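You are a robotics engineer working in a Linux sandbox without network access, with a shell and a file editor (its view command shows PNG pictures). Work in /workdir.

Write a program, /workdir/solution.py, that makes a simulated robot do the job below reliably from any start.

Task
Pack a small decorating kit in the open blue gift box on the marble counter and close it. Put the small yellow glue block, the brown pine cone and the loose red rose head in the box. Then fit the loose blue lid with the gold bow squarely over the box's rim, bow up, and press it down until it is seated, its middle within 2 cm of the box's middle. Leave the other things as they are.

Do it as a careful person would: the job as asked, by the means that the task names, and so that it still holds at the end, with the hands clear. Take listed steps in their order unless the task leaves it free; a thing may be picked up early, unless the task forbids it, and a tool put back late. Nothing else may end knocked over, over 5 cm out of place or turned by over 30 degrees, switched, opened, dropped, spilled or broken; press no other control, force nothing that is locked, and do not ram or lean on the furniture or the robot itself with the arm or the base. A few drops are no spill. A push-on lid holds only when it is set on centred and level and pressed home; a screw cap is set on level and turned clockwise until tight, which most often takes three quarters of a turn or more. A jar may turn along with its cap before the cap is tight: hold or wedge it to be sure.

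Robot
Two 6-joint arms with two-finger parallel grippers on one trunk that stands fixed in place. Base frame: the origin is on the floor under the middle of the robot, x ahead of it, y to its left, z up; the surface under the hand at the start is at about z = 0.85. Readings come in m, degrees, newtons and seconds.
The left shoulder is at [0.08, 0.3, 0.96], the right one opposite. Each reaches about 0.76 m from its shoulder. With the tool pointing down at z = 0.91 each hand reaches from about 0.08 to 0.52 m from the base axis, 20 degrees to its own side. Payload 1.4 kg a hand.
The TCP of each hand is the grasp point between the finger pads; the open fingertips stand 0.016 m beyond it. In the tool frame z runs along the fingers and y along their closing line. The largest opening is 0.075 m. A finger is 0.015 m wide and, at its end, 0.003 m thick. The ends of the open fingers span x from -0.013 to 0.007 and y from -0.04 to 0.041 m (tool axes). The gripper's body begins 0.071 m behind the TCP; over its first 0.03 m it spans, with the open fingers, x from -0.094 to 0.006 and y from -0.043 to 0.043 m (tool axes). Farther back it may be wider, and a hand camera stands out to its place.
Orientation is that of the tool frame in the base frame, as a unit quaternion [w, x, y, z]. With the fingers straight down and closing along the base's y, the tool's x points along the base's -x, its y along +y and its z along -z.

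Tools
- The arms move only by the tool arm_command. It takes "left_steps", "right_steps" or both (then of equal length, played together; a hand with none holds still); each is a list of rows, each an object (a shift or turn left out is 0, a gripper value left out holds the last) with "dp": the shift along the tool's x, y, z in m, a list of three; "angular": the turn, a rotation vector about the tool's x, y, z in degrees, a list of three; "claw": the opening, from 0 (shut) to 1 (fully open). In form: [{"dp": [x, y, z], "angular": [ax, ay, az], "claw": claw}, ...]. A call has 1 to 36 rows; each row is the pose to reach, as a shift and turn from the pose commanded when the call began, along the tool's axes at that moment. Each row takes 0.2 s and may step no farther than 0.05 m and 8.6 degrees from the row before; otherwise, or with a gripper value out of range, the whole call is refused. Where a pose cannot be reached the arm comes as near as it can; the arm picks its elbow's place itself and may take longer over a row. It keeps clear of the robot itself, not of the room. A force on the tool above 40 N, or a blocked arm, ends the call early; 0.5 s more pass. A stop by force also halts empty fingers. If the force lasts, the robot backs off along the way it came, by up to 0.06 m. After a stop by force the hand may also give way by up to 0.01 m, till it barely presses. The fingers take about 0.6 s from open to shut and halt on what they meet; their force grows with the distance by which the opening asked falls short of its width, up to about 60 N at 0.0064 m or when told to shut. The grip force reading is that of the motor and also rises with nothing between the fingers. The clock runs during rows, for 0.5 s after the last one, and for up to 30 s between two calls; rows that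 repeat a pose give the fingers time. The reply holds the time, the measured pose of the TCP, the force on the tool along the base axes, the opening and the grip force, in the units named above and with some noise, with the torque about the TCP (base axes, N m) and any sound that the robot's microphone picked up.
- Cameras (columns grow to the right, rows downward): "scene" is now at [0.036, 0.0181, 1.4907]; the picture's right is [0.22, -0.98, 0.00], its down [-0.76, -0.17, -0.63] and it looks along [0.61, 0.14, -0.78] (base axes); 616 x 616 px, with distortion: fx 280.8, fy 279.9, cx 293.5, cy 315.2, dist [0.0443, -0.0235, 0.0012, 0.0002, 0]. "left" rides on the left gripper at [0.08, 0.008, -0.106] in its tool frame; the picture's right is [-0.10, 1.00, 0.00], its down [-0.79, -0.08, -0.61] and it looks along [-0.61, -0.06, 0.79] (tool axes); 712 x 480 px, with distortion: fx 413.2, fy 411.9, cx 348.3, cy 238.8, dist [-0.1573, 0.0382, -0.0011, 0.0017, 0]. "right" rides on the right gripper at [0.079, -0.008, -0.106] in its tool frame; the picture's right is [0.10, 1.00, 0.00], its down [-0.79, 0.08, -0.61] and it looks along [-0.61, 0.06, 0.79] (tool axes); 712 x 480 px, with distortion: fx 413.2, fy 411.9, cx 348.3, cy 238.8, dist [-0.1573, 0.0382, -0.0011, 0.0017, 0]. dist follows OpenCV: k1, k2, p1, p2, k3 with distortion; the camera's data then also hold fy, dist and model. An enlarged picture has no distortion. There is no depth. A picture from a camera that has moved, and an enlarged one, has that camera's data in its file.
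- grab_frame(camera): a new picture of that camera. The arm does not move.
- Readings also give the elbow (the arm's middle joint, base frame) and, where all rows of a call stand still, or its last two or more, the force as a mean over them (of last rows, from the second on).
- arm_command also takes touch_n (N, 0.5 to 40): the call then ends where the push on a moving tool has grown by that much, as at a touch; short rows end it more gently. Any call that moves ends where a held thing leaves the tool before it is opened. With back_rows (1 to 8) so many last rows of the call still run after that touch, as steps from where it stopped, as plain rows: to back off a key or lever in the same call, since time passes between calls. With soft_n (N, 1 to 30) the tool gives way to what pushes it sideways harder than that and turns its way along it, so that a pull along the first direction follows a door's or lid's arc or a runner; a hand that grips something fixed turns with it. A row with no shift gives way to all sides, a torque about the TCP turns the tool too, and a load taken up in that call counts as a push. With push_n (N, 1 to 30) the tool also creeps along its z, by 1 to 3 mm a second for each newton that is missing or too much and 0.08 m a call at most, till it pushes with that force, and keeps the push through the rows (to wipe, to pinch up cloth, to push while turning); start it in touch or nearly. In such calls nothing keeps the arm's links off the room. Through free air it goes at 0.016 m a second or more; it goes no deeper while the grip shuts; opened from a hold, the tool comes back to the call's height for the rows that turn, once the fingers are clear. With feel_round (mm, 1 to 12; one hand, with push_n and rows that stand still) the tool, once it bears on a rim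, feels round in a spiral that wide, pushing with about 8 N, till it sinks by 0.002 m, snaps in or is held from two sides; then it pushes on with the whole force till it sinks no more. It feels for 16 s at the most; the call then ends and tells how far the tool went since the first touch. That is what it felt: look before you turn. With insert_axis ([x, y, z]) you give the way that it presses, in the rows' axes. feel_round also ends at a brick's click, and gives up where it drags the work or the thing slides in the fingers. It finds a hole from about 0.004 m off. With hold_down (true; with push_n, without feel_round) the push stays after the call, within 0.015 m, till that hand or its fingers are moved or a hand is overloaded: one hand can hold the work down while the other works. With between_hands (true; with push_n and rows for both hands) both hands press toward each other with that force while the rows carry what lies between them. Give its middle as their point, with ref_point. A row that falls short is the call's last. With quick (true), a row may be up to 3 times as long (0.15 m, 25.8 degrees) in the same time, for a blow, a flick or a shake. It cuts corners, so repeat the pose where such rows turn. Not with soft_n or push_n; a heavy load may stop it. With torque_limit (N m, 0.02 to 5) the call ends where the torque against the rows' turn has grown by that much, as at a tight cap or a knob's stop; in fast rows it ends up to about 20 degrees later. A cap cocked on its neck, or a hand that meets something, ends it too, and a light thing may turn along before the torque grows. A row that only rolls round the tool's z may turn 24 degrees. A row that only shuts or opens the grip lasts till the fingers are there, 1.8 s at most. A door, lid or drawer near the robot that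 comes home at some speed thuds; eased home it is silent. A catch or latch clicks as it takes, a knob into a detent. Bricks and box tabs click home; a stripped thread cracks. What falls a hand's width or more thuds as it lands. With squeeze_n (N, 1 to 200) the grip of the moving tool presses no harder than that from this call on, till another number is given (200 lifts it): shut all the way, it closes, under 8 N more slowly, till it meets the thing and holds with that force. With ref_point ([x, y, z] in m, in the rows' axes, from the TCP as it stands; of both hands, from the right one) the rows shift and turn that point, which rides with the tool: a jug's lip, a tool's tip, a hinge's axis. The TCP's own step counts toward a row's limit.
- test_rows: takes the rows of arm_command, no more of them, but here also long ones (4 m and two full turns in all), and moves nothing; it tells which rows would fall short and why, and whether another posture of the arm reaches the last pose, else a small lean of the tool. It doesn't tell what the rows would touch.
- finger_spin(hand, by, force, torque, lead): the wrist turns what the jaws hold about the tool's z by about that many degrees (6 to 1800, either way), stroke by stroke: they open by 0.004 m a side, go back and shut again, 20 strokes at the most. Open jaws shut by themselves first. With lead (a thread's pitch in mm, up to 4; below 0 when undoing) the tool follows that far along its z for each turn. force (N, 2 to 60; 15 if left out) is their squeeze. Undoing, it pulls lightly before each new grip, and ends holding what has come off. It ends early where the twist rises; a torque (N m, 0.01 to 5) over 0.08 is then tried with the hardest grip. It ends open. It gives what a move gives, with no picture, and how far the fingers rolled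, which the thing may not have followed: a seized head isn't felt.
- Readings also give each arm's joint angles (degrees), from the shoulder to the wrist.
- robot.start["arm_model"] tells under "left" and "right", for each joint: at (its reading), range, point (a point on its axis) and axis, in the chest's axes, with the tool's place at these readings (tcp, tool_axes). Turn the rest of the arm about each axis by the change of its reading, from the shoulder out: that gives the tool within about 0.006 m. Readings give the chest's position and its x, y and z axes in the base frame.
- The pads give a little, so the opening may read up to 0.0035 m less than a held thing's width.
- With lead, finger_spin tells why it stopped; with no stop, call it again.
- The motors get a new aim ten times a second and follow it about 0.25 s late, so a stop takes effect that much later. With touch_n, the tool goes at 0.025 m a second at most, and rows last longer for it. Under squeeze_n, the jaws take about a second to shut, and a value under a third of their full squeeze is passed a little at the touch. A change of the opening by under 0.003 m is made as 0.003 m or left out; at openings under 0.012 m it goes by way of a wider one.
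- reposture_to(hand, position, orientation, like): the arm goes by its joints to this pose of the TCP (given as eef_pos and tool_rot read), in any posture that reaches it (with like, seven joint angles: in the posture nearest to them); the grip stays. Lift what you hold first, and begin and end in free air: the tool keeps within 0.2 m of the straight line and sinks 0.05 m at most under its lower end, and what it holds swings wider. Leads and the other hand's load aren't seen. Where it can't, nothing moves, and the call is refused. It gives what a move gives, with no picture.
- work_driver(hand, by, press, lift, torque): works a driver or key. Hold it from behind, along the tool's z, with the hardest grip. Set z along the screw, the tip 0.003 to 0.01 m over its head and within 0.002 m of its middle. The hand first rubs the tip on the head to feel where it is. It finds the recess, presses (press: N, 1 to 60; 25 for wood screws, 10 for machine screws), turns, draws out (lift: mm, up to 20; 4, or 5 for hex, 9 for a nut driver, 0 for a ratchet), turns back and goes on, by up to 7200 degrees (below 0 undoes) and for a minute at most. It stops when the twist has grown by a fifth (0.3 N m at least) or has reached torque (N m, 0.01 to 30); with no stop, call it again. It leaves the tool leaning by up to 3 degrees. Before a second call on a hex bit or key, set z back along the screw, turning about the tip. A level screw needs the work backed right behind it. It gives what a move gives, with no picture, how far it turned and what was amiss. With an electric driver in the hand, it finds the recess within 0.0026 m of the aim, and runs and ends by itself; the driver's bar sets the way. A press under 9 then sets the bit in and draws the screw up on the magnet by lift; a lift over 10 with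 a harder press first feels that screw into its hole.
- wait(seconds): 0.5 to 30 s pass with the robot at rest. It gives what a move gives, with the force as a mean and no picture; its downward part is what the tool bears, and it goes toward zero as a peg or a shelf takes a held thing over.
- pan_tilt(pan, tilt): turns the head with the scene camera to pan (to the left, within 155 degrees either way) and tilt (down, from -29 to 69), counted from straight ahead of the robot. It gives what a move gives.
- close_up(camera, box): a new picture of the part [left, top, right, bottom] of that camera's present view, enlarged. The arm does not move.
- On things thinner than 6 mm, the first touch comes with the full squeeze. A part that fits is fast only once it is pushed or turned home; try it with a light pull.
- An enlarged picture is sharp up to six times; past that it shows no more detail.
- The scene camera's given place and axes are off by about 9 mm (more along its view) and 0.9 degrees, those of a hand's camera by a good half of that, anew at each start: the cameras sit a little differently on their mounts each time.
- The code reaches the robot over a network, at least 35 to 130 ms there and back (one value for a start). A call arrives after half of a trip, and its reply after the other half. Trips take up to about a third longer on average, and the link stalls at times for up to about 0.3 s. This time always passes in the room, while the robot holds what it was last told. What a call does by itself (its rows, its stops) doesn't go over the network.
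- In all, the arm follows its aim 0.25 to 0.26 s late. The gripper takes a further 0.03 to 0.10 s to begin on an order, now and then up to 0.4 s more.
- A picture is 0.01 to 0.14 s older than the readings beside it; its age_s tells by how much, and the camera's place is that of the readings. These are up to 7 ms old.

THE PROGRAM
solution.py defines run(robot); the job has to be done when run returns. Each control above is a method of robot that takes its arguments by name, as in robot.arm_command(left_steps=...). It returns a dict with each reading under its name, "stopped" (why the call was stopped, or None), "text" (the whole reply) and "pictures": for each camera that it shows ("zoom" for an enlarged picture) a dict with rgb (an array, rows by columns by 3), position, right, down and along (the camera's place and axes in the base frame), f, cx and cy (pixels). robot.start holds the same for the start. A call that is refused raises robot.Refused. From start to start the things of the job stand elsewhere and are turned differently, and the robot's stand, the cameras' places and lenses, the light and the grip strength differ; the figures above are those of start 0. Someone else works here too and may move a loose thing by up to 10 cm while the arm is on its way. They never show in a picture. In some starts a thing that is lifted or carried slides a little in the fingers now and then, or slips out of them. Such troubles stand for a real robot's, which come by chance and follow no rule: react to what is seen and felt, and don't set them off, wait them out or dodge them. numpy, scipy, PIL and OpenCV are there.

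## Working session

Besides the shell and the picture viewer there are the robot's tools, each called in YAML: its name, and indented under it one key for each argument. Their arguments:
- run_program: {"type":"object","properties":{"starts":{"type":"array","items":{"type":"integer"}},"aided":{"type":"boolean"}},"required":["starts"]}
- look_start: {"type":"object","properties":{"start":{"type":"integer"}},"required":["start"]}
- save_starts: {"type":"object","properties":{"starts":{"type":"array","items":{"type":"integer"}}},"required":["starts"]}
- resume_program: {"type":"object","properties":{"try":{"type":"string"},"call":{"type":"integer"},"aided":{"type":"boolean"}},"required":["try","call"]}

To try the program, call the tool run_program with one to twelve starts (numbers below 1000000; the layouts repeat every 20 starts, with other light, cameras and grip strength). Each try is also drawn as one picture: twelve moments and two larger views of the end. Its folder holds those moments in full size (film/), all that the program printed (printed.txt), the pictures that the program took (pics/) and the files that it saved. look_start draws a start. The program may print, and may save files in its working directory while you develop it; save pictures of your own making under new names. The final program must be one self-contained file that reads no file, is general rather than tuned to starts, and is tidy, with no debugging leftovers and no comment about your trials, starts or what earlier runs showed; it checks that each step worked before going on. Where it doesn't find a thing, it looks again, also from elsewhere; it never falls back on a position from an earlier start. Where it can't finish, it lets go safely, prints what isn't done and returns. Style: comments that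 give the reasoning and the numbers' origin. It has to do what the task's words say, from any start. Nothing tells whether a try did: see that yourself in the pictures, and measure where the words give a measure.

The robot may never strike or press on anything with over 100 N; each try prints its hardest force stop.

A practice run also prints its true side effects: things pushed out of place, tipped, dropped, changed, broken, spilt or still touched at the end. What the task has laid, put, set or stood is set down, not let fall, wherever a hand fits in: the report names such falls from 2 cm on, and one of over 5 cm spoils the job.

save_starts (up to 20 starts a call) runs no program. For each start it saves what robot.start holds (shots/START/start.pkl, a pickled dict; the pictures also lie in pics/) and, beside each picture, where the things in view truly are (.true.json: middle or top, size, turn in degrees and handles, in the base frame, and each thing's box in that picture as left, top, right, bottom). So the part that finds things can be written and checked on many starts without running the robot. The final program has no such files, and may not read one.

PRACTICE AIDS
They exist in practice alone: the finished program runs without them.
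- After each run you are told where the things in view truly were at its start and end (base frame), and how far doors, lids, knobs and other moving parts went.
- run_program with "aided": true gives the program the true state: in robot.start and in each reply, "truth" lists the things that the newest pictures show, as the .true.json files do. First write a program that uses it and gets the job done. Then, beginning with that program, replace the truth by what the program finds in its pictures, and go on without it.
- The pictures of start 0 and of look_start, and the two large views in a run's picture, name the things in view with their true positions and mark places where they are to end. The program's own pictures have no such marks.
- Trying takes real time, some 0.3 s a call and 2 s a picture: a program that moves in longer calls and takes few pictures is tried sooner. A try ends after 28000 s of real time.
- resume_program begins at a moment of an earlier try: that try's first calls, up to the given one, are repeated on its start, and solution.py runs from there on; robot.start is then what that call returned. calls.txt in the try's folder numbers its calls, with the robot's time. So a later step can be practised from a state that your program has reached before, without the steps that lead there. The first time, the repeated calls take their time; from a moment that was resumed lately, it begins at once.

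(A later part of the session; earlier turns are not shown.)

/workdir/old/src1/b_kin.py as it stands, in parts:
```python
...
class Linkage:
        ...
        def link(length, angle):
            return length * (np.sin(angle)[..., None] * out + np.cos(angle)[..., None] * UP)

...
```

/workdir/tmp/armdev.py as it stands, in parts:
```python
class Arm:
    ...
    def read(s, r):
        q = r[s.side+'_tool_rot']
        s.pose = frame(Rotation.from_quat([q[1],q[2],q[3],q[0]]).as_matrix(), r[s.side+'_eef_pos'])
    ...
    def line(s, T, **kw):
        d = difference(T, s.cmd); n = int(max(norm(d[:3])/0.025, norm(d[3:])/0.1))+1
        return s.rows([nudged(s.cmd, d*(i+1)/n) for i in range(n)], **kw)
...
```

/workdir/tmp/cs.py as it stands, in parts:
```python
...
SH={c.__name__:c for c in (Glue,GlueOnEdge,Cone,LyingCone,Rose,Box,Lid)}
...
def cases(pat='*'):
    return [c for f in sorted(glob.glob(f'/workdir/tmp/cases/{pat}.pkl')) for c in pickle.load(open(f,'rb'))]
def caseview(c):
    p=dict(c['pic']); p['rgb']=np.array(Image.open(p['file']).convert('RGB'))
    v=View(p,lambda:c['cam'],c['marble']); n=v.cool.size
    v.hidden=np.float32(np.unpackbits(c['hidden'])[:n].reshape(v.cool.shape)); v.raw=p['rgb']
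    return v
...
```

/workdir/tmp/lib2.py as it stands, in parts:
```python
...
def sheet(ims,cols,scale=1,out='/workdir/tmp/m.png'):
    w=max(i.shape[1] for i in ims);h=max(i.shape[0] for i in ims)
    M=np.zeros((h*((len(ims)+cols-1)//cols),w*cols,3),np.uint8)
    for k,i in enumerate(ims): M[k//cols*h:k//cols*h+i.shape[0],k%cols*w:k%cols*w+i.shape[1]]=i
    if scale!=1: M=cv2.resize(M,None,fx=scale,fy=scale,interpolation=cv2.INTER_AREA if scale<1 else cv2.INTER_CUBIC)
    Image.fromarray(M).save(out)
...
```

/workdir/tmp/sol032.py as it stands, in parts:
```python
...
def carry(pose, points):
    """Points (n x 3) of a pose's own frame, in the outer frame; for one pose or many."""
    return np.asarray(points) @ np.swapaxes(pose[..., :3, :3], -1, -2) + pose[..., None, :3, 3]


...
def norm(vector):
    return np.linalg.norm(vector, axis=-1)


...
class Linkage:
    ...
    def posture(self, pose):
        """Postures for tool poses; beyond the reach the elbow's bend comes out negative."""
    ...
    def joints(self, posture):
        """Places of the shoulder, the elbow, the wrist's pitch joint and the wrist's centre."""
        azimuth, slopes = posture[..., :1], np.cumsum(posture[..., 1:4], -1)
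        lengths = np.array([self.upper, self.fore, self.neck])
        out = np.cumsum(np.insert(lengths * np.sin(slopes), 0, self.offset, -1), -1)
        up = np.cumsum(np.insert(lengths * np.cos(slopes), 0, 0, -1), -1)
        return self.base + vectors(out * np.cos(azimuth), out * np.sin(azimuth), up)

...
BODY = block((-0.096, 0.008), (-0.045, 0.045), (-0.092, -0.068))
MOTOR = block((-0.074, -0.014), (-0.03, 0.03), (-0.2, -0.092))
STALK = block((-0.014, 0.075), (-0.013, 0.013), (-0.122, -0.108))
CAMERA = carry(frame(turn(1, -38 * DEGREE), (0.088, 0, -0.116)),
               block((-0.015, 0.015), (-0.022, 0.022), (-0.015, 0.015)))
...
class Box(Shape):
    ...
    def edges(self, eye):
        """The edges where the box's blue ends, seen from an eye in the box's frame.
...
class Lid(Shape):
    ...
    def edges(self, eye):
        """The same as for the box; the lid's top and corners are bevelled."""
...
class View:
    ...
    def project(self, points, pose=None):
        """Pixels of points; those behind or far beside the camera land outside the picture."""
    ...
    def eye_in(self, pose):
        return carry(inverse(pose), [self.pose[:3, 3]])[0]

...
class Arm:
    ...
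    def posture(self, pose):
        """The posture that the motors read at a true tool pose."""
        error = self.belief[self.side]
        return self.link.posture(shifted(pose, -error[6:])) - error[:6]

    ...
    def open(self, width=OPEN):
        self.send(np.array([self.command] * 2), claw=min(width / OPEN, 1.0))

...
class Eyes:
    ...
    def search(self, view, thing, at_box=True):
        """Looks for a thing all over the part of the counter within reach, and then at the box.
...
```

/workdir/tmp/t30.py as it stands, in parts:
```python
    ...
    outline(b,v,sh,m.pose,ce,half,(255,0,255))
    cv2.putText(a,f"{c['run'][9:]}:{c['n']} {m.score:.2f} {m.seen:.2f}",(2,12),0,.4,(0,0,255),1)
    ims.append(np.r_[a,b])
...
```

```bash
cd /workdir; cat tmp/pl.sh tmp/show.py | head -60; W=230 tmp/pl.sh 032_start27 160 245 | cut -c1-230
```

```text
#!/bin/bash
# brief log of a run: pl.sh 012_start7 [from] [to]
f=/workdir/runs/$1/log.txt; [ -f $f ] || f=/workdir/runs/$1/printed.txt
grep -v "  fit \|  match \|  saw \|stops so far: [0-9]*'\]$" $f | awk -v a=${2:-0} -v b=${3:-9999} '{ if (match($0,/^\[ *[0-9]+/)) {n=substr($0,2,RLENGTH-1)+0}; if (n>=a && n<=b) print }' | cut -c1-${W:-170}
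exec(open('/workdir/tmp/lib2.py').read())
# show.py RUN:n,n ... (picture calls at or before n) with colour layers
ims=[]; H=int(os.environ.get('H',300))
for a in sys.argv[1:]:
    r,ns=a.split(':'); log,pics=loadrun('runs/'+r)
    idx=[k for k,l in enumerate(log) if l[0] in('grab_frame','close_up')]
    marb={}
    for e in pics:
        if e['kind']=='grab_frame' and marb.get(e['cam']) is None: marb[e['cam']]=toldview(getpic(e)).marble
        if len(marb)==3 and all(m is not None for m in marb.values()): break
    for n in map(int,ns.split(',')):
        n=max(k for k in idx if k<=n); e=pics[idx.index(n)]; p=getpic(e); v=View(p,lambda:camera_pose(p),marb.get(e['cam']))
        im=cv2.resize(p['rgb'],None,fx=H/p['rgb'].shape[0],fy=H/p['rgb'].shape[0],interpolation=cv2.INTER_AREA); ly=cv2.resize(layers(v),im.shape[1::-1])
        cv2.putText(im,f'{r[-7:]}:{n}',(3,14),0,.5,(255,0,255),1)
        ims.append(np.r_[im,ly] if os.environ.get('L') else im)
sheet(ims,int(os.environ.get('C',3)))
[161 sz]     TRUE gift box ([0.568, -0.071, 0.898], -11.0, 0, [0.85, 0.947]) est-true [5.6 8.4 0.3]
[164 sz]     TRUE gift box ([0.568, -0.071, 0.898], -11.0, 0, [0.85, 0.947]) est-true [5.5 8.5 0.3]
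[164 sz] LID plans [(np.float64(5.3), 'left', array([ 61.4,   0.9, -34.9]), False), (np.float64(73.3), 'right', array([ 63. ,   1.5, -43. ]), False)]
[167 sz]     TRUE lid ([0.607, 0.201, 0.876], -98.0, 0, [0.85, 0.902]) est-true [  2.2  10.  -11.2]
[167 sz] MISHAP the lid is not seen where it was
[172 sz] LID plans [(np.float64(5.3), 'left', array([ 61.4,   1. , -34.8]), False), (np.float64(73.0), 'right', array([ 63. ,   1.2, -43. ]), False)]
[175 sz]     TRUE lid ([0.607, 0.201, 0.876], -98.0, 0, [0.85, 0.902]) est-true [  2.1   9.9 -11.2]
[178 sz]   width 17.0 41.6
[181 sz]     TRUE lid ([0.608, 0.204, 0.919], -134.0, 14, [0.875, 0.962]) est-true [-3.2  8.9 -3.9]
[181 sz]   held vs plan [ 0. -0.  0. -0. -0.  0.]
[181 sz] FIT costs [2271.9 2726.9   92.8    0. ]
[184 l] MISHAP the lid is not seen in the hand
[186 l] FIT costs [2271.8 2727.    92.8    0. ]
[189 l] MISHAP the lid is not seen in the hand
[191 l] FIT costs [2271.8 2727.    92.9    0. ]
[194 l] MISHAP the lid is not seen in the hand
[205 sz]   MOVED gift box [-0.3 -1.6 -1.7] [ 0.2  5.3  3.9  0.8 -0.2  1.9]
[205 sz] LID plans [(np.float64(2.3), 'left', array([61.2,  1. , -0.8]), False), (np.float64(2.2), 'right', array([60.3,  1.3, -0.3]), False)]
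[210 sz]     TRUE lid ([0.59, 0.071, 0.876], 168.0, 0, [0.85, 0.902]) est-true [  2.7   9.4 -11.2]
[210 sz] MISHAP the lid is not seen where it was
[215 sz] LID plans [(np.float64(2.3), 'left', array([61.2,  1.3, -0.7]), False), (np.float64(2.2), 'right', array([60.3,  1.1, -0.3]), False)]
[219 sz]     TRUE lid ([0.59, 0.071, 0.876], 168.0, 0, [0.85, 0.902]) est-true [  2.7   9.4 -11.2]
[222 sz]   width 16.5 44.4
[225 sz]     TRUE lid ([0.59, 0.073, 0.916], 172.0, 1, [0.888, 0.945]) est-true [ 3.2  5.7 -9. ]
[225 sz]   held vs plan [ 0.  0. -0.  0. -0. -0.]
[225 sz] FIT costs [  34.4 1896.6 1233.     0. ]
[227 sz]   rel [-2.9  4.3 49.  -0.8  0.2  4.7] TRUE [-1.   4.  47.5] 5.0 0
[229 sz]   rel [-9.4 -7.8 50.3  4.9 -6.6  0.2] TRUE [-10.  -11.   47.5] 0.0 8
[231 sz]   err [  0.2   0.9   2.5   8.7 -12.6   2.7]
[232 sz]   err [  0.3   1.    2.7   8.8 -10.9   2.8]
[233 sz]   err [-0.1  0.6  3.4  1.3 -0.4 -3.9]
[234 sz]   err [  0.7   0.5   2.8   7.6 -10.6   2.9]
[235 sz]   err [-0.6  0.6  0.6  4.  -3.6 -0.4]
[236 sz]   err [-0.7  0.1 -2.7  2.4  0.9 -1.3]
[237 sz]   err [ 0.7 -0.2  1.2  9.6 -6.6 -6.3]
[238 sz] REPLY stopped in row 11 (right hand): the arm was blocked; the commanded pose is now the measured one ['stops so far: 1', 'stopped in row 11 (right hand): the arm was blocked; the commanded pose is now the measured one']
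[243 sz]     TRUE lid ([0.578, -0.067, 0.947], 169.0, 0, [0.921, 0.973]) est-true [ 1.8  8.4 -7.7]
[245 sz] real time 1195 s
[245 sz] real time 1195 s
```

```bash
cd /workdir; H=380 C=3 python tmp/show.py 032_start27:166,167,180,181,183,184; grep -n "^\[1\(6[5-9]\|7[0-9]\|8[0-4]\)" runs/032_start27/log.txt | cut -c1-200
```

```text
383:[167 sz]   match lid Lid 0.015 0.0 0.0 [0. 0.]
384:[167 sz]   match lid Lid 0.11 0.0 0.0 [0. 0.]
385:[167 sz]   fit lid 0.0 0
386:[167 sz]     TRUE lid ([0.607, 0.201, 0.876], -98.0, 0, [0.85, 0.902]) est-true [  2.2  10.  -11.2]
387:[167 sz] MISHAP the lid is not seen where it was
388:[169 sz]   match lid Lid 0.015 0.07 0.09 [6. 1.]
389:[169 sz]   match lid Lid 0.11 0.07 0.09 [6. 1.]
390:[169 sz]   fit lid 1.0 34
391:[171 sz]   match lid Lid 0.015 0.74 1.0 [0. 0.]
392:[171 sz]   match lid Lid 0.11 0.74 1.0 [0. 0.]
393:[171 sz]   fit lid 0.93 141
394:[171 sz]   saw lid [609.1 210.9 850. ] -7.2 moved [-0.1 -0.1  0. ] miss [1.6 0.2 0.  0.6 0.2 0. ]
395:[172 sz]   match gift box Box 0.015 0.84 1.0 [-0.  0.]
396:[172 sz]   match gift box Box 0.11 0.84 1.0 [-0.  0.]
397:[172 sz]   fit gift box 0.85 146
398:[172 sz]   saw gift box [573.5 -62.5 850. ] -10.0 moved [0. 0. 0.] miss [-0.6  0.  -0.3  0.7  0.1 -0.1]
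399:[172 sz] LID plans [(np.float64(5.3), 'left', array([ 61.4,   1. , -34.8]), False), (np.float64(73.0), 'right', array([ 63. ,   1.2, -43. ]), False)]
400:[175 sz]   match lid Lid 0.015 0.0 0.0 [0. 0.]
401:[175 sz]   match lid Lid 0.11 0.0 0.0 [0. 0.]
402:[175 sz]   fit lid 0.0 0
403:[175 sz]     TRUE lid ([0.607, 0.201, 0.876], -98.0, 0, [0.85, 0.902]) est-true [  2.1   9.9 -11.2]
404:[178 sz]   width 17.0 41.6
405:[181 sz]   fit lid 0.0 0
406:[181 sz]     TRUE lid ([0.608, 0.204, 0.919], -134.0, 14, [0.875, 0.962]) est-true [-3.2  8.9 -3.9]
407:[181 sz]   held vs plan [ 0. -0.  0. -0. -0.  0.]
408:[181 sz] FIT costs [2271.9 2726.9   92.8    0. ]
409:[183 sz]   match gift box Box 0.015 0.12 0.11 [-5.8  8.9]
410:[183 sz]   match gift box Box 0.11 0.12 0.11 [-5.8  8.9]
411:[183 sz]   fit gift box 1.0 20
412:[183 sz]   saw gift box [573.3 -62.7 850. ] -10.1 moved [-0.2 -0.2  0. ] miss [ 0.   0.4  0.3  2.3  4.2 -0.7]
413:[183 sz]   fit lid 0.0 0
414:[184 l] MISHAP the lid is not seen in the hand
```

View /workdir/tmp/m.png

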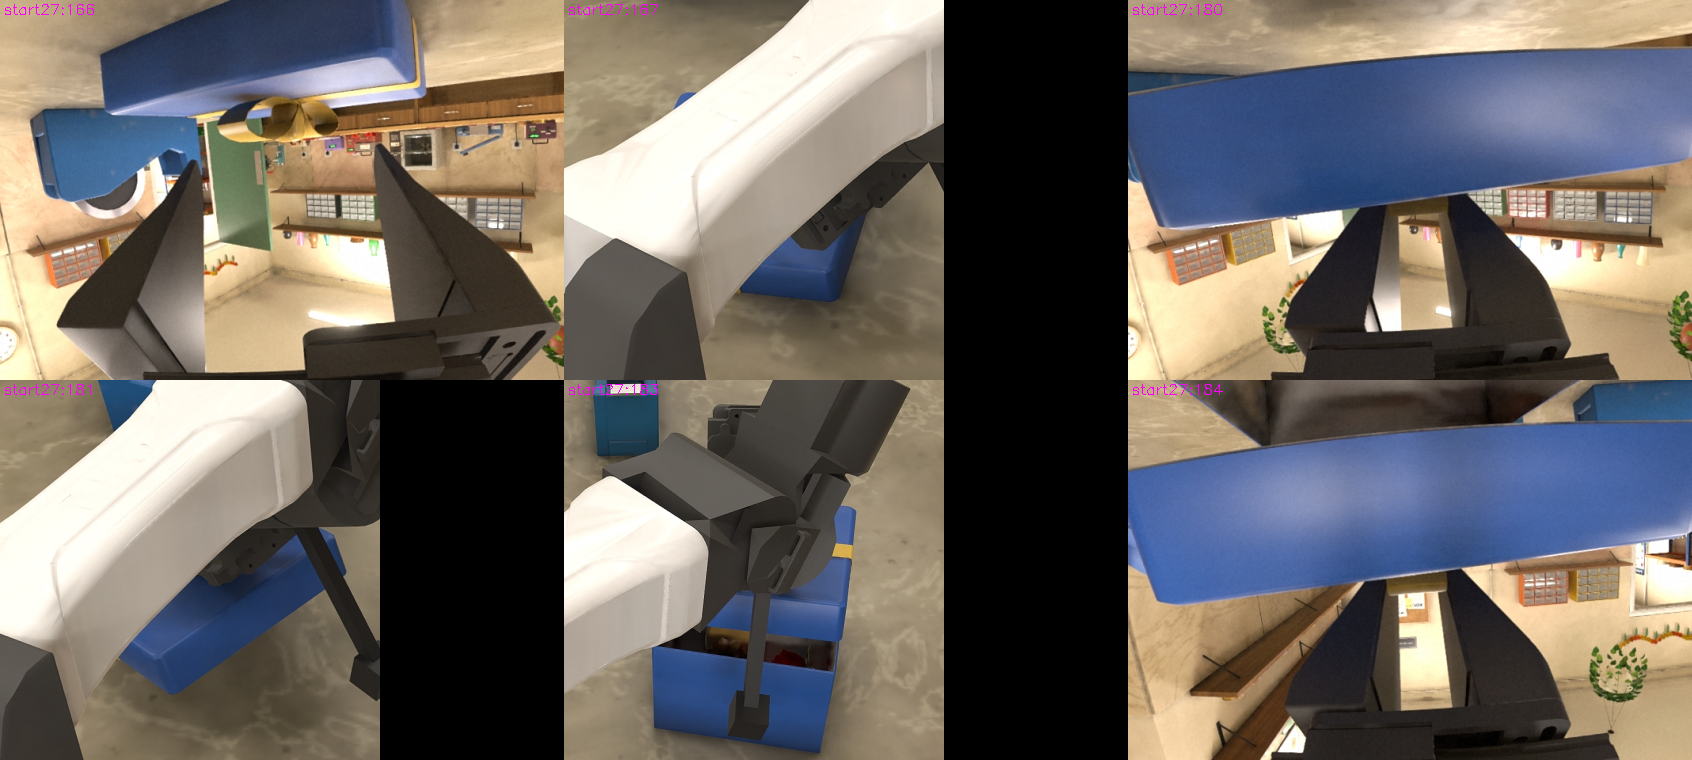

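```bash
cd /workdir; cat > tmp/t43.py <<'E'
import glob,re
for f in sorted(glob.glob('/workdir/runs/0[12356]*_start*/log.txt')):
    L=open(f).read().split('\n'); plan=None
    for i,l in enumerate(L):
        if 'LID plans' in l:
            ps=re.findall(r"np.float64\(([\d.]+)\), '(\w+)', array\(\[([^\]]+)\]\), (False|array[^)]*)",l)
            if ps: plan=min(ps,key=lambda p:float(p[0]))
        if 'held vs plan' in l and plan:
            t=[x for x in L[i-3:i] if 'TRUE lid' in x]
            nxt=[x for x in L[i:i+40] if ' rel ' in x or 'MISHAP' in x][:1]
            bx=[x for x in L[i:i+20] if 'fit gift' in x or 'fit lid' in x][:2]
            print(f.split('/')[-2],plan[0],plan[1],re.sub(' +',' ',plan[2]),'relay' if plan[3]!='False' else '', 'tilt',re.search(r"\], [-\d.]+, (\d+)",t[0]).group(1) if t else None, [b.split('fit')[1] for b in bx], nxt[0].split('TRUE')[-1][-40:] if nxt else '')
E
python tmp/t43.py
```

```text
015_start0 1.5 left 19.1, 1. , 0.   tilt 1 [' lid 0.83 106', ' gift box 0.79 149'] left hand): the held thing left the tool
015_start0 1.6 left 19.1, 1.2, 0.   tilt 1 [' gift box 0.9 52', ' lid 0.72 64']  [ 3.   3.  37.5] 1.0 1
015_start15 7.2 left 26.9, 0. , 0.9 relay tilt 0 [' lid 0.79 96', ' gift box 0.85 160'] left hand): the held thing left the tool
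015_start15 2.7 right 53.1, -0.4, -0.   tilt 1 [' gift box 0.89 49', ' lid 0.71 48']  [-3.   6.  41.5] 4.0 2
015_start7 5.4 left 38.8, -0.3, 37.7  tilt 0 [' gift box 0.58 32', ' gift box 0.39 32']  MISHAP the box is not seen where it was
015_start7 1.9 left 38.5, -0.5, 0.   tilt 1 [' gift box 0.57 30', ' lid 0.7 40']  [ 1.   1.  43.5] 1.0 1
015_start7 1.9 left 38.8, 0.2, 0.   tilt 1 [' lid 0.0 0', ' lid 0.0 0'] left hand): the held thing left the tool
015_start8 6.6 left  8. , -0.5, 0.1 relay tilt 0 [' lid 0.92 110', ' gift box 0.69 119']  [-3.   4.  49.5] 3.0 0
015_start8 2.5 right 50. , -0.1, -0.   tilt 1 [' gift box 0.86 48', ' lid 0.85 57']  [-3.   4.  49.5] 3.0 0
016_start17 5.7 left 38.9, -0. , -0.8 relay tilt 0 [' lid 0.88 43', ' lid 0.89 135']  MISHAP the lid is not seen where it was
016_start17 5.9 left 42.4, -0.1, -4.3 relay tilt 0 [' lid 1.0 23', ' lid 0.89 135']  [-3.   2.  42.5] 0.0 1
016_start17 1.8 right 53.8, 0.1, 0.   tilt 1 [' gift box 0.71 41', ' lid 0.79 57']  [-3.   2.  42.5] 0.0 1
016_start25 1.5 left  44.9, 0.8, -11.   tilt 1 [' gift box 0.74 37', ' lid 0.6 29']  [ 1.   2.  47.5] 0.0 1
016_start26 0.5 left 28., 1., 0.  tilt 0 [' gift box 0.84 97', ' lid 0.95 82']  [ 3.   6.  44.5] 0.0 1
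016_start30 2.3 left 40.1, -0.2, 22.1  tilt 1 [' gift box 0.94 62', ' lid 0.92 73']  [ 0.   0.  46.5] -1.0 0
016_start32 1.2 left 41. , -0.3, 5.9  tilt 0 [' gift box 0.94 121', ' lid 0.92 97']  [ 2.  -2.  46.5] 0.0 1
016_start4 0.6 left 23.9, 1.1, 0.   tilt 0 [' gift box 0.87 85', ' lid 0.81 79']  [ 1.   7.  46.5] 0.0 1
016_start7 4.6 left 39.1, 0.2, 38.3  tilt 1 [' gift box 0.84 46', ' lid 0.71 37']  [ 0.   2.  45.5] -1.0 1
020_start21 1.5 left 36.6, 0.9, -1.3  tilt 1 [' gift box 0.85 73', ' lid 0.93 102']  [ 1.   4.  49.5] 1.0 1
020_start29 2.3 left 60.7, 1. , -0.4  tilt 0 [' gift box 0.88 79', ' lid 0.82 88']  [ 3.   0.  48.5] 3.0 1
020_start32 1.2 left 41. , -0.1, 4.3  tilt 1 [' gift box 0.94 94', ' lid 0.92 98']  [ 3.   1.  45.5] 0.0 0
020_start33 1.2 left 33.9, 0.3, 0.   tilt 1 [' gift box 0.94 46', ' lid 0.72 60']  [-2.   1.  42.5] 0.0 1
020_start34 1.5 right 50.1, 0.5, 0.6  tilt 1 [' gift box 0.8 43', ' lid 0.79 50']  [-1.   0.  50.5] 0.0 1
020_start36 1.1 left 41.6, 1. , 0.   tilt 0 [' gift box 0.85 50', ' lid 0.91 30']  [ 1.   0.  48.5] 0.0 1
020_start7 4.8 left 38.9, -0.2, 39.4  tilt 1 [' gift box 0.82 50', ' lid 0.7 42']  [ 0.   2.  46.5] -1.0 1
032_start20 0.6 left 18.7, 1. , -0.   tilt 0 [' gift box 0.87 78', ' lid 0.73 65']  [ 1.   3.  42.5] 1.0 1
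032_start20 1.0 left 33.1, 0.8, 0.2  tilt 12 [' gift box 0.88 77', ' lid 0.63 60']  [-1.   3.  42.5] -3.0 1
032_start22 0.7 left 25.8, -0.3, 1.   tilt 0 [' gift box 0.76 61', ' lid 0.7 47']  [ 3.   3.  49.5] 0.0 0
032_start24 0.7 left 23.1, 1. , -0.   tilt 0 [' gift box 0.92 86', ' lid 0.8 80']  [-1.   5.  44.5] 1.0 2
032_start27 5.3 left  61.4, 1. , -34.8  tilt 14 [' gift box 1.0 20', ' lid 0.0 0'] ] MISHAP the lid is not seen in the hand
032_start27 2.2 right 60.3, 1.1, -0.3  tilt 1 [' gift box 0.89 34', ' lid 0.94 45']  [-1.   4.  47.5] 5.0 0
032_start28 4.6 left 8.2, 0.1, 0.3 relay tilt 0 [' lid 0.84 90', ' gift box 0.78 135']  [ 1.   0.  45.5] 0.0 1
032_start28 1.6 right 50.5, 0.1, -0.   tilt 1 [' gift box 0.85 45', ' lid 0.92 55']  [ 1.   0.  45.5] 0.0 1
032_start31 0.3 left 18.1, 0.1, 0.2  tilt 0 [' gift box 0.81 61', ' lid 0.79 79']  [ 0.  -2.  48.5] 0.0 0
032_start35 5.1 left 27.8, -0. , 1.2 relay tilt 1 [' lid 0.91 94', ' gift box 0.82 141']  [-5.   4.  41.5] 4.0 1
032_start35 1.7 right 52.3, -0.3, 0.   tilt 1 [' gift box 0.88 50', ' lid 0.75 51']  [-5.   4.  41.5] 4.0 1
032_start37 5.8 left 39. , 0.3, -0.8 relay tilt 0 [' lid 0.86 43', ' lid 0.94 143']  [-1.   2.  45.5] 0.0 1
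032_start37 1.9 right 55.8, -0.4, -0.   tilt 1 [' gift box 0.75 40', ' lid 0.79 54']  [-1.   2.  45.5] 0.0 1
032_start38 1.3 left 38.4, -0.2, -0.   tilt 0 [' gift box 0.92 109', ' lid 0.98 86']  [ 4.   4.  47.5] 0.0 1
032_start39 1.7 left 53.3, 1.2, -0.   tilt 1 [' gift box 0.91 91', ' lid 0.79 84']  [ 3.   5.  49.5] 1.0 1
```

```bash
cd /workdir; cat tmp/replay.py; cat tmp/cs.py; cat tmp/t35.py; cat tmp/t37.py; ls tmp/cases | head -3; ls tmp/cases | wc -l
```

```text
# replay.py RUN : runs that run's solution on its logged replies; dumps every Eyes.layer case
import sys,os,pickle,glob,numpy as np
from PIL import Image
run=sys.argv[1]; d='/workdir/runs/'+run; log=pickle.load(open(d+'/log.pkl','rb'))
files=[f for f in sorted(glob.glob(d+'/pics/*.png')) if not os.path.basename(f).startswith('000')]
os.makedirs('/workdir/tmp/rp',exist_ok=True); os.chdir('/workdir/tmp/rp')
rgb=lambda f:np.array(Image.open(f).convert('RGB'))
class R:
    class Refused(Exception): pass
    n=0; it=iter(files)
    start=log[0][2]
    for k,p in start['pictures'].items(): p['rgb']=rgb(f'{d}/pics/000_{k}.png'); p['file']=f'{d}/pics/000_{k}.png'
    def __getattr__(s,name):
        def call(**kw):
            R.n+=1; nm,_,r=log[R.n]; assert nm==name,(R.n,nm,name)
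            if name in('grab_frame','close_up'):
                f=next(R.it)
                for p in r['pictures'].values(): p['rgb']=rgb(f); p['file']=f
            return r
        return call
G={}; exec(open(d+'/solution.py').read(),G); cases=[]
vi=G['View'].__init__
def init(s,p,*a): s.picture={k:v for k,v in p.items() if k!='rgb'}; s.n=R.n; s.truth={t['name']:t for t in log[R.n][2].get('truth') or []}; vi(s,p,*a)
G['View'].__init__=init
ly=G['Eyes'].layer
def layer(s,view,thing,anywhere=False):
    out=ly(s,view,thing,anywhere)
    if not anywhere and not(cases and cases[-1]['n']==view.n and cases[-1]['name']==thing.name):
        cases.append(dict(run=run,n=view.n,pic=view.picture,cam=view.pose,marble=view.marble,hidden=np.packbits(view.hidden>0),name=thing.name,shape=type(thing.shape).__name__,pose=thing.pose,held=bool(thing.holder),
          truth=view.truth,all=dict(G['DEV']['log'].truth),box=None if s.box.anchor is None else s.box.pose))
    return out
G['Eyes'].layer=layer
try: G['run'](R())
except Exception as e: print('ended',R.n,repr(e)[:200])
pickle.dump(cases,open(f'/workdir/tmp/cases/{run}.pkl','wb')); print(run,len(cases),'cases',R.n,'of',len(log))
exec(open('/workdir/tmp/lib2.py').read())
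SH={c.__name__:c for c in (Glue,GlueOnEdge,Cone,LyingCone,Rose,Box,Lid)}
ALT={'glue block':('Glue','GlueOnEdge'),'pine cone':('Cone','LyingCone'),'rose head':('Rose',),'gift box':('Box',),'lid':('Lid',)}
def cases(pat='*'):
    return [c for f in sorted(glob.glob(f'/workdir/tmp/cases/{pat}.pkl')) for c in pickle.load(open(f,'rb'))]
def caseview(c):
    p=dict(c['pic']); p['rgb']=np.array(Image.open(p['file']).convert('RGB'))
    v=View(p,lambda:c['cam'],c['marble']); n=v.cool.size
    v.hidden=np.float32(np.unpackbits(c['hidden'])[:n].reshape(v.cool.shape)); v.raw=p['rgb']
    return v
def tname(c): return {'lid':'box lid'}.get(c['name'],c['name'])
def crop(v,centre,half,size=200,im=None):
    s=np.linspace(-half,half,size); g=np.float32(centre+vectors(s,s[:,None]))
    return cv2.remap(v.raw if im is None else im,g,None,cv2.INTER_LINEAR)
def outline(im,v,shape,pose,centre,half,col):
    size=im.shape[0]
    for piece in shape.patches(v.eye_in(pose))[0]:
        px=(v.project(carry(pose,piece))-centre+half)/(2*half)*(size-1)
        cv2.polylines(im,[cv2.convexHull(np.int32(px*16))],True,col,1,cv2.LINE_AA,4)
exec(open('/workdir/tmp/cs.py').read())
name=sys.argv[1]
for c in cases(sys.argv[2] if len(sys.argv)>2 else '*'):
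    t=c['all'].get(tname(c))
    if c['name']!=name: continue
    v=caseview(c); sh=SH[c['shape']](); layer=v.colour(sh.colour)*(1-v.hidden)
    m=Match(v,layer,sh,sh.spins(c['pose'],10*DEGREE),0.11); m=Match(v,layer,sh,sh.spins(m.pose,4*DEGREE),0.015)
    f=max((Fit(v,sh,c['pose'],p) for p in (20,8)),key=lambda f:f.count); g=max((Fit(v,sh,m.pose,p) for p in (20,8)),key=lambda f:f.count)
    lid=c['all'].get('box lid')
    print(c['run'][9:],c['n'],'z' if 'dist' not in c['pic'] else 'h','H' if c['held'] else ' ','lidz',lid and round(lid['foot_top_z'][0]*1000-850),f"{m.score:5.2f} {m.seen:4.2f} d{norm((m.pose-c['pose'])[:3,3])*1000:4.0f} | {f.share:.2f} {f.count:3d} d{norm((f.pose-c['pose'])[:3,3])*1000:3.0f} | {g.share:.2f} {g.count:3d} d{norm((g.pose-c['pose'])[:3,3])*1000:3.0f}")
src=open('/workdir/tmp/t17.py').read(); exec(src[:src.index("if __name__")])
for s in [int(a) for a in sys.argv[1:]] or STARTS:
    L,R,T=world(s); box,lid=T[:2]; A=area(T)
    for t in T[2:]: t.anchor=None
    best=min(((*cheapest(partial(Planner(a,T,A,EDGE[s]).closing,lid,box,lid.pose[None]),Planner.CLOSING_RANGES,25),a) for a in (L,R)),key=lambda p:p[1])
    v,c,a=best; g=bow_grip(v[1],v[2]); a.read=shifted(lid.pose@frame(turn(2,v[3]))@g,HOVER*UP); a.width=.017; a.hold(lid,inverse(g))
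    try:
        w=Planner(a,T,A,EDGE[s]).route(shifted(seat(box,v[0]),HOVER*UP)@g)@inverse(g)
        print(s,a.side,round(c,1),'pitch %.0f'%np.degrees(v[1]),np.int32((w[::2,2,3]-TABLE)*1000),'tilt',np.degrees(tilt_of(w).max()).round())
    except Trouble as e: print(s,c,e)
015_start0.pkl
015_start15.pkl
015_start17.pkl
5
```

```bash
cd /workdir; (for s in 20 22 24 27 28; do python tmp/replay.py 032_start$s; done > tmp/rp1.txt 2>&1 &  for s in 31 35 37 38 39; do python tmp/replay.py 032_start$s; done > tmp/rp2.txt 2>&1; wait); cat tmp/rp1.txt tmp/rp2.txt | cut -c1-150
```

```text
Still running in the background as job /tmp/bash_jobs.1000/8b241b2833ee (pid 7801).
```

```bash
cd /workdir; cat /tmp/bash_jobs.1000/8b241b2833ee/stdout | grep -v Mishap; cat > tmp/t44.py <<'E'
exec(open('/workdir/tmp/cs.py').read())
# t44.py run n... : hidden mask + believed outline
ims=[]
for c in cases(sys.argv[1]):
    if c['n'] in map(int,sys.argv[3:]) and c['name']==sys.argv[2]:
        v=caseview(c); im=v.raw.copy(); sh=SH[c['shape']]()
        im[v.hidden>0]=(im[v.hidden>0]*.6+[100,0,0]).astype(np.uint8)
        if sh.edges:
            for p in v.project(carry(c['pose'],sh.edges(v.eye_in(c['pose']))[:,:3])): cv2.circle(im,tuple(np.int32(p)),2,(0,255,0),-1)
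        im=cv2.resize(im,None,fx=420/im.shape[0],fy=420/im.shape[0]); cv2.putText(im,f"{c['n']}",(3,14),0,.5,(255,0,255),1); ims.append(im)
sheet(ims,4)
E
python tmp/t44.py 032_start27 lid 167 181 183 184 227 229
```

```text
The kit is packed and the box is closed.
032_start20 76 cases 181 of 182
The kit is packed and the box is closed.
032_start22 96 cases 213 of 214
The kit is packed and the box is closed.
032_start24 65 cases 148 of 149
The kit is packed and the box is closed.
032_start27 115 cases 245 of 246
The kit is packed and the box is closed.
032_start28 91 cases 213 of 214
The kit is packed and the box is closed.
032_start31 84 cases 181 of 182
The kit is packed and the box is closed.
032_start35 81 cases 182 of 183
The kit is packed and the box is closed.
032_start37 88 cases 196 of 197
The kit is packed and the box is closed.
032_start38 64 cases 149 of 150
The kit is packed and the box is closed.
032_start39 68 cases 151 of 152
```

View /workdir/tmp/m.png

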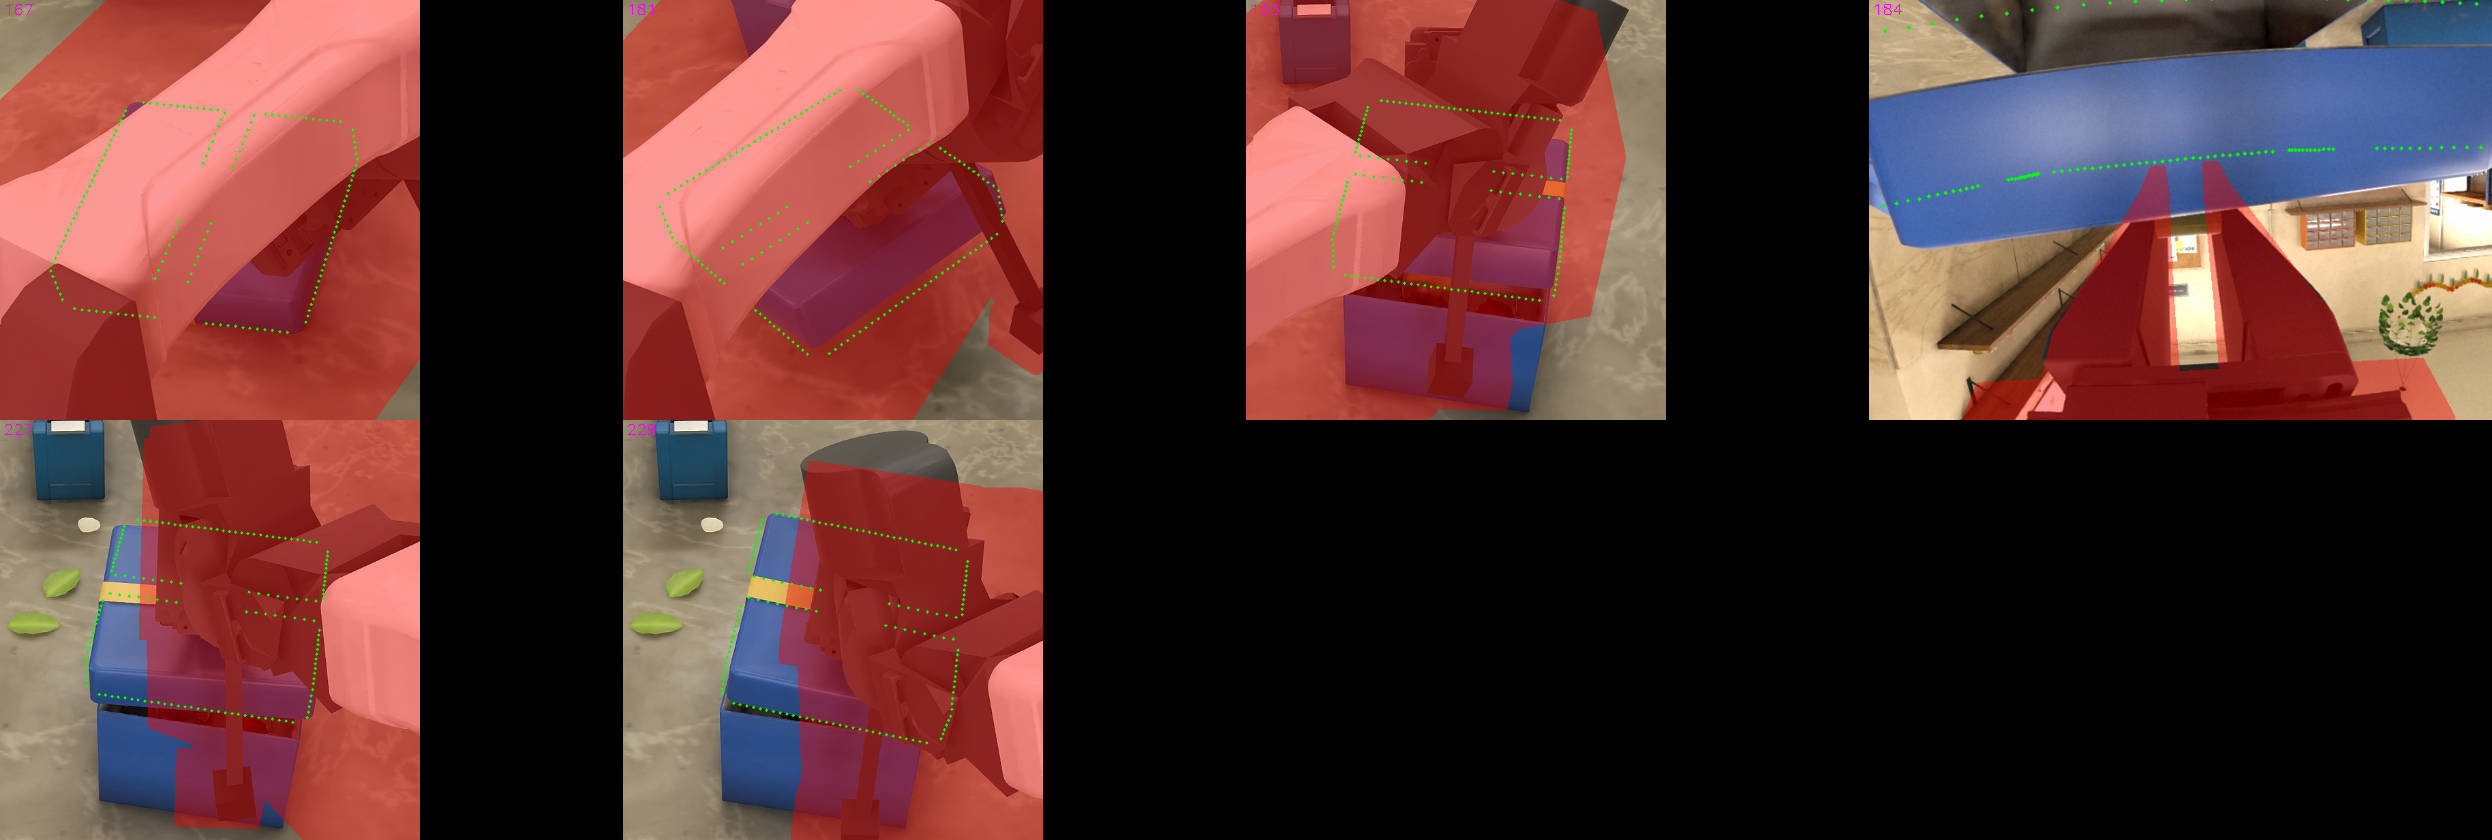

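```bash
cd /workdir; python - <<'E'
s=open('tmp/replay.py').read()
s=s.replace("box=None if s.box.anchor is None else s.box.pose))","box=None if s.box.anchor is None else s.box.pose,\n          arms=[(a.tool,a.link.joints(a.link.posture(a.read)),a.width) for a in s.arms],things=[(t.name,type(t.shape).__name__,None if t.anchor is None else t.pose,t.packed,bool(t.holder),t.sure) for t in s.things],edge=s.edge))")
open('tmp/replay.py','w').write(s)
E
(for s in 27 37; do python tmp/replay.py 032_start$s; done > tmp/rp1.txt 2>&1 &  for s in 31 35 39; do python tmp/replay.py 032_start$s; done > tmp/rp2.txt 2>&1; wait); cat tmp/rp1.txt tmp/rp2.txt | grep cases; cat tmp/lib2.py | head -60
```

```text
032_start27 115 cases 245 of 246
032_start37 88 cases 196 of 197
032_start31 84 cases 181 of 182
032_start35 81 cases 182 of 183
032_start39 68 cases 151 of 152
import glob,json,pickle,os,re,time,sys
from PIL import Image
for f in sorted(glob.glob('/workdir/src/[a-z]_*.py')): exec(compile(open(f).read(),f,'exec'))
say=lambda *a: print(*a)
DEV={}
np.set_printoptions(suppress=True,linewidth=200,precision=2)
def loadpic(path):
    p=json.load(open(path[:-4]+'.json')); p['rgb']=np.array(Image.open(path).convert('RGB')); return p
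def loadrun(d):
    log=pickle.load(open(d+'/log.pkl','rb'))
    files=sorted(glob.glob(d+'/pics/*.png')); files=[f for f in files if not os.path.basename(f).startswith('000')]
    it=iter(files); out=[]; last={}
    for name,kw,r in log:
        for k,v in r.items():
            if k.startswith(('left_','right_')): last[k]=v
        if name in('grab_frame','close_up'):
            out.append(dict(file=next(it),cam=kw['camera'],kind=name,reply=r,state=dict(last),pic=list(r['pictures'].values())[0]))
    return log,out
def getpic(e):
    p=dict(e['pic']); p['rgb']=np.array(Image.open(e['file']).convert('RGB')); return p
def toolpose(r,h):
    q=r[h+'_tool_rot']; return frame(Rotation.from_quat([q[1],q[2],q[3],q[0]]).as_matrix(),r[h+'_eef_pos'])
def truepose(t): return standing(t['centre'][0],t['centre'][1],np.radians(t['yaw']+90*(t['name']=='box lid')))
def truth(s): return {t['name'].replace('box lid','lid'):t for f in glob.glob(f'/workdir/shots/{s}/pics/*.true.json') for t in json.load(open(f))['things']}
def toldview(p): return View(p,lambda:camera_pose(p))
STARTS=[s for s in range(20) if s!=3]
def sheet(ims,cols,scale=1,out='/workdir/tmp/m.png'):
    w=max(i.shape[1] for i in ims);h=max(i.shape[0] for i in ims)
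    M=np.zeros((h*((len(ims)+cols-1)//cols),w*cols,3),np.uint8)
    for k,i in enumerate(ims): M[k//cols*h:k//cols*h+i.shape[0],k%cols*w:k%cols*w+i.shape[1]]=i
    if scale!=1: M=cv2.resize(M,None,fx=scale,fy=scale,interpolation=cv2.INTER_AREA if scale<1 else cv2.INTER_CUBIC)
    Image.fromarray(M).save(out)
def layers(v):
    im=np.zeros(v.rgb.shape,np.float32)+30
    for n,c in dict(blue=(0,80,255),yellow=(255,255,0),brown=(0,255,160),red=(255,0,0)).items(): im+=v.colour(n).clip(0)[...,None]*np.array(c)
    return im.clip(0,255).astype(np.uint8)
```

```bash
cd /workdir; cat > tmp/t45.py <<'E'
exec(open('/workdir/tmp/cs.py').read())
# overlay arm silhouettes on wide scene pictures
def ball(r): 
    g=np.array([p for p in product((-1,0,1),repeat=3) if any(p)],float); return r*g/norm(g)[:,None]
R=[float(x) for x in os.environ.get('R','0.04,0.035,0.04').split(',')]
ims=[]
for a in sys.argv[1:]:
  r,ns=a.split(':'); cs=cases(r)
  for n in map(int,ns.split(',')):
    c=[c for c in cs if c['n']<=n and 'dist' not in c['pic']][-1]
    v=caseview(c); im=v.raw.copy()
    for tool,j,w in c['arms']:
        for k,(a_,b_) in enumerate(zip(j,j[1:])):
            cv2.polylines(im,[cv2.convexHull(np.int32(v.project(np.r_[a_+ball(R[k]),b_+ball(R[k])])))],True,(255,0,0),2)
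            cv2.line(im,tuple(np.int32(v.project(a_))),tuple(np.int32(v.project(b_))),(0,0,255),2)
        for p in [BODY,MOTOR,STALK,CAMERA]:
            cv2.polylines(im,[cv2.convexHull(np.int32(v.project(carry(tool,p))))],True,(0,255,0),2)
    im=cv2.resize(im,None,fx=400/im.shape[0],fy=400/im.shape[0],interpolation=cv2.INTER_AREA); cv2.putText(im,f"{r[-2:]}:{c['n']}",(3,14),0,.5,(255,0,255),1); ims.append(im)
sheet(ims,4)
E
python tmp/t45.py 032_start27:167,181,183,227,60,110 032_start37:180,150,70 032_start39:135,120 032_start31:165
```

```text
(no output)
```

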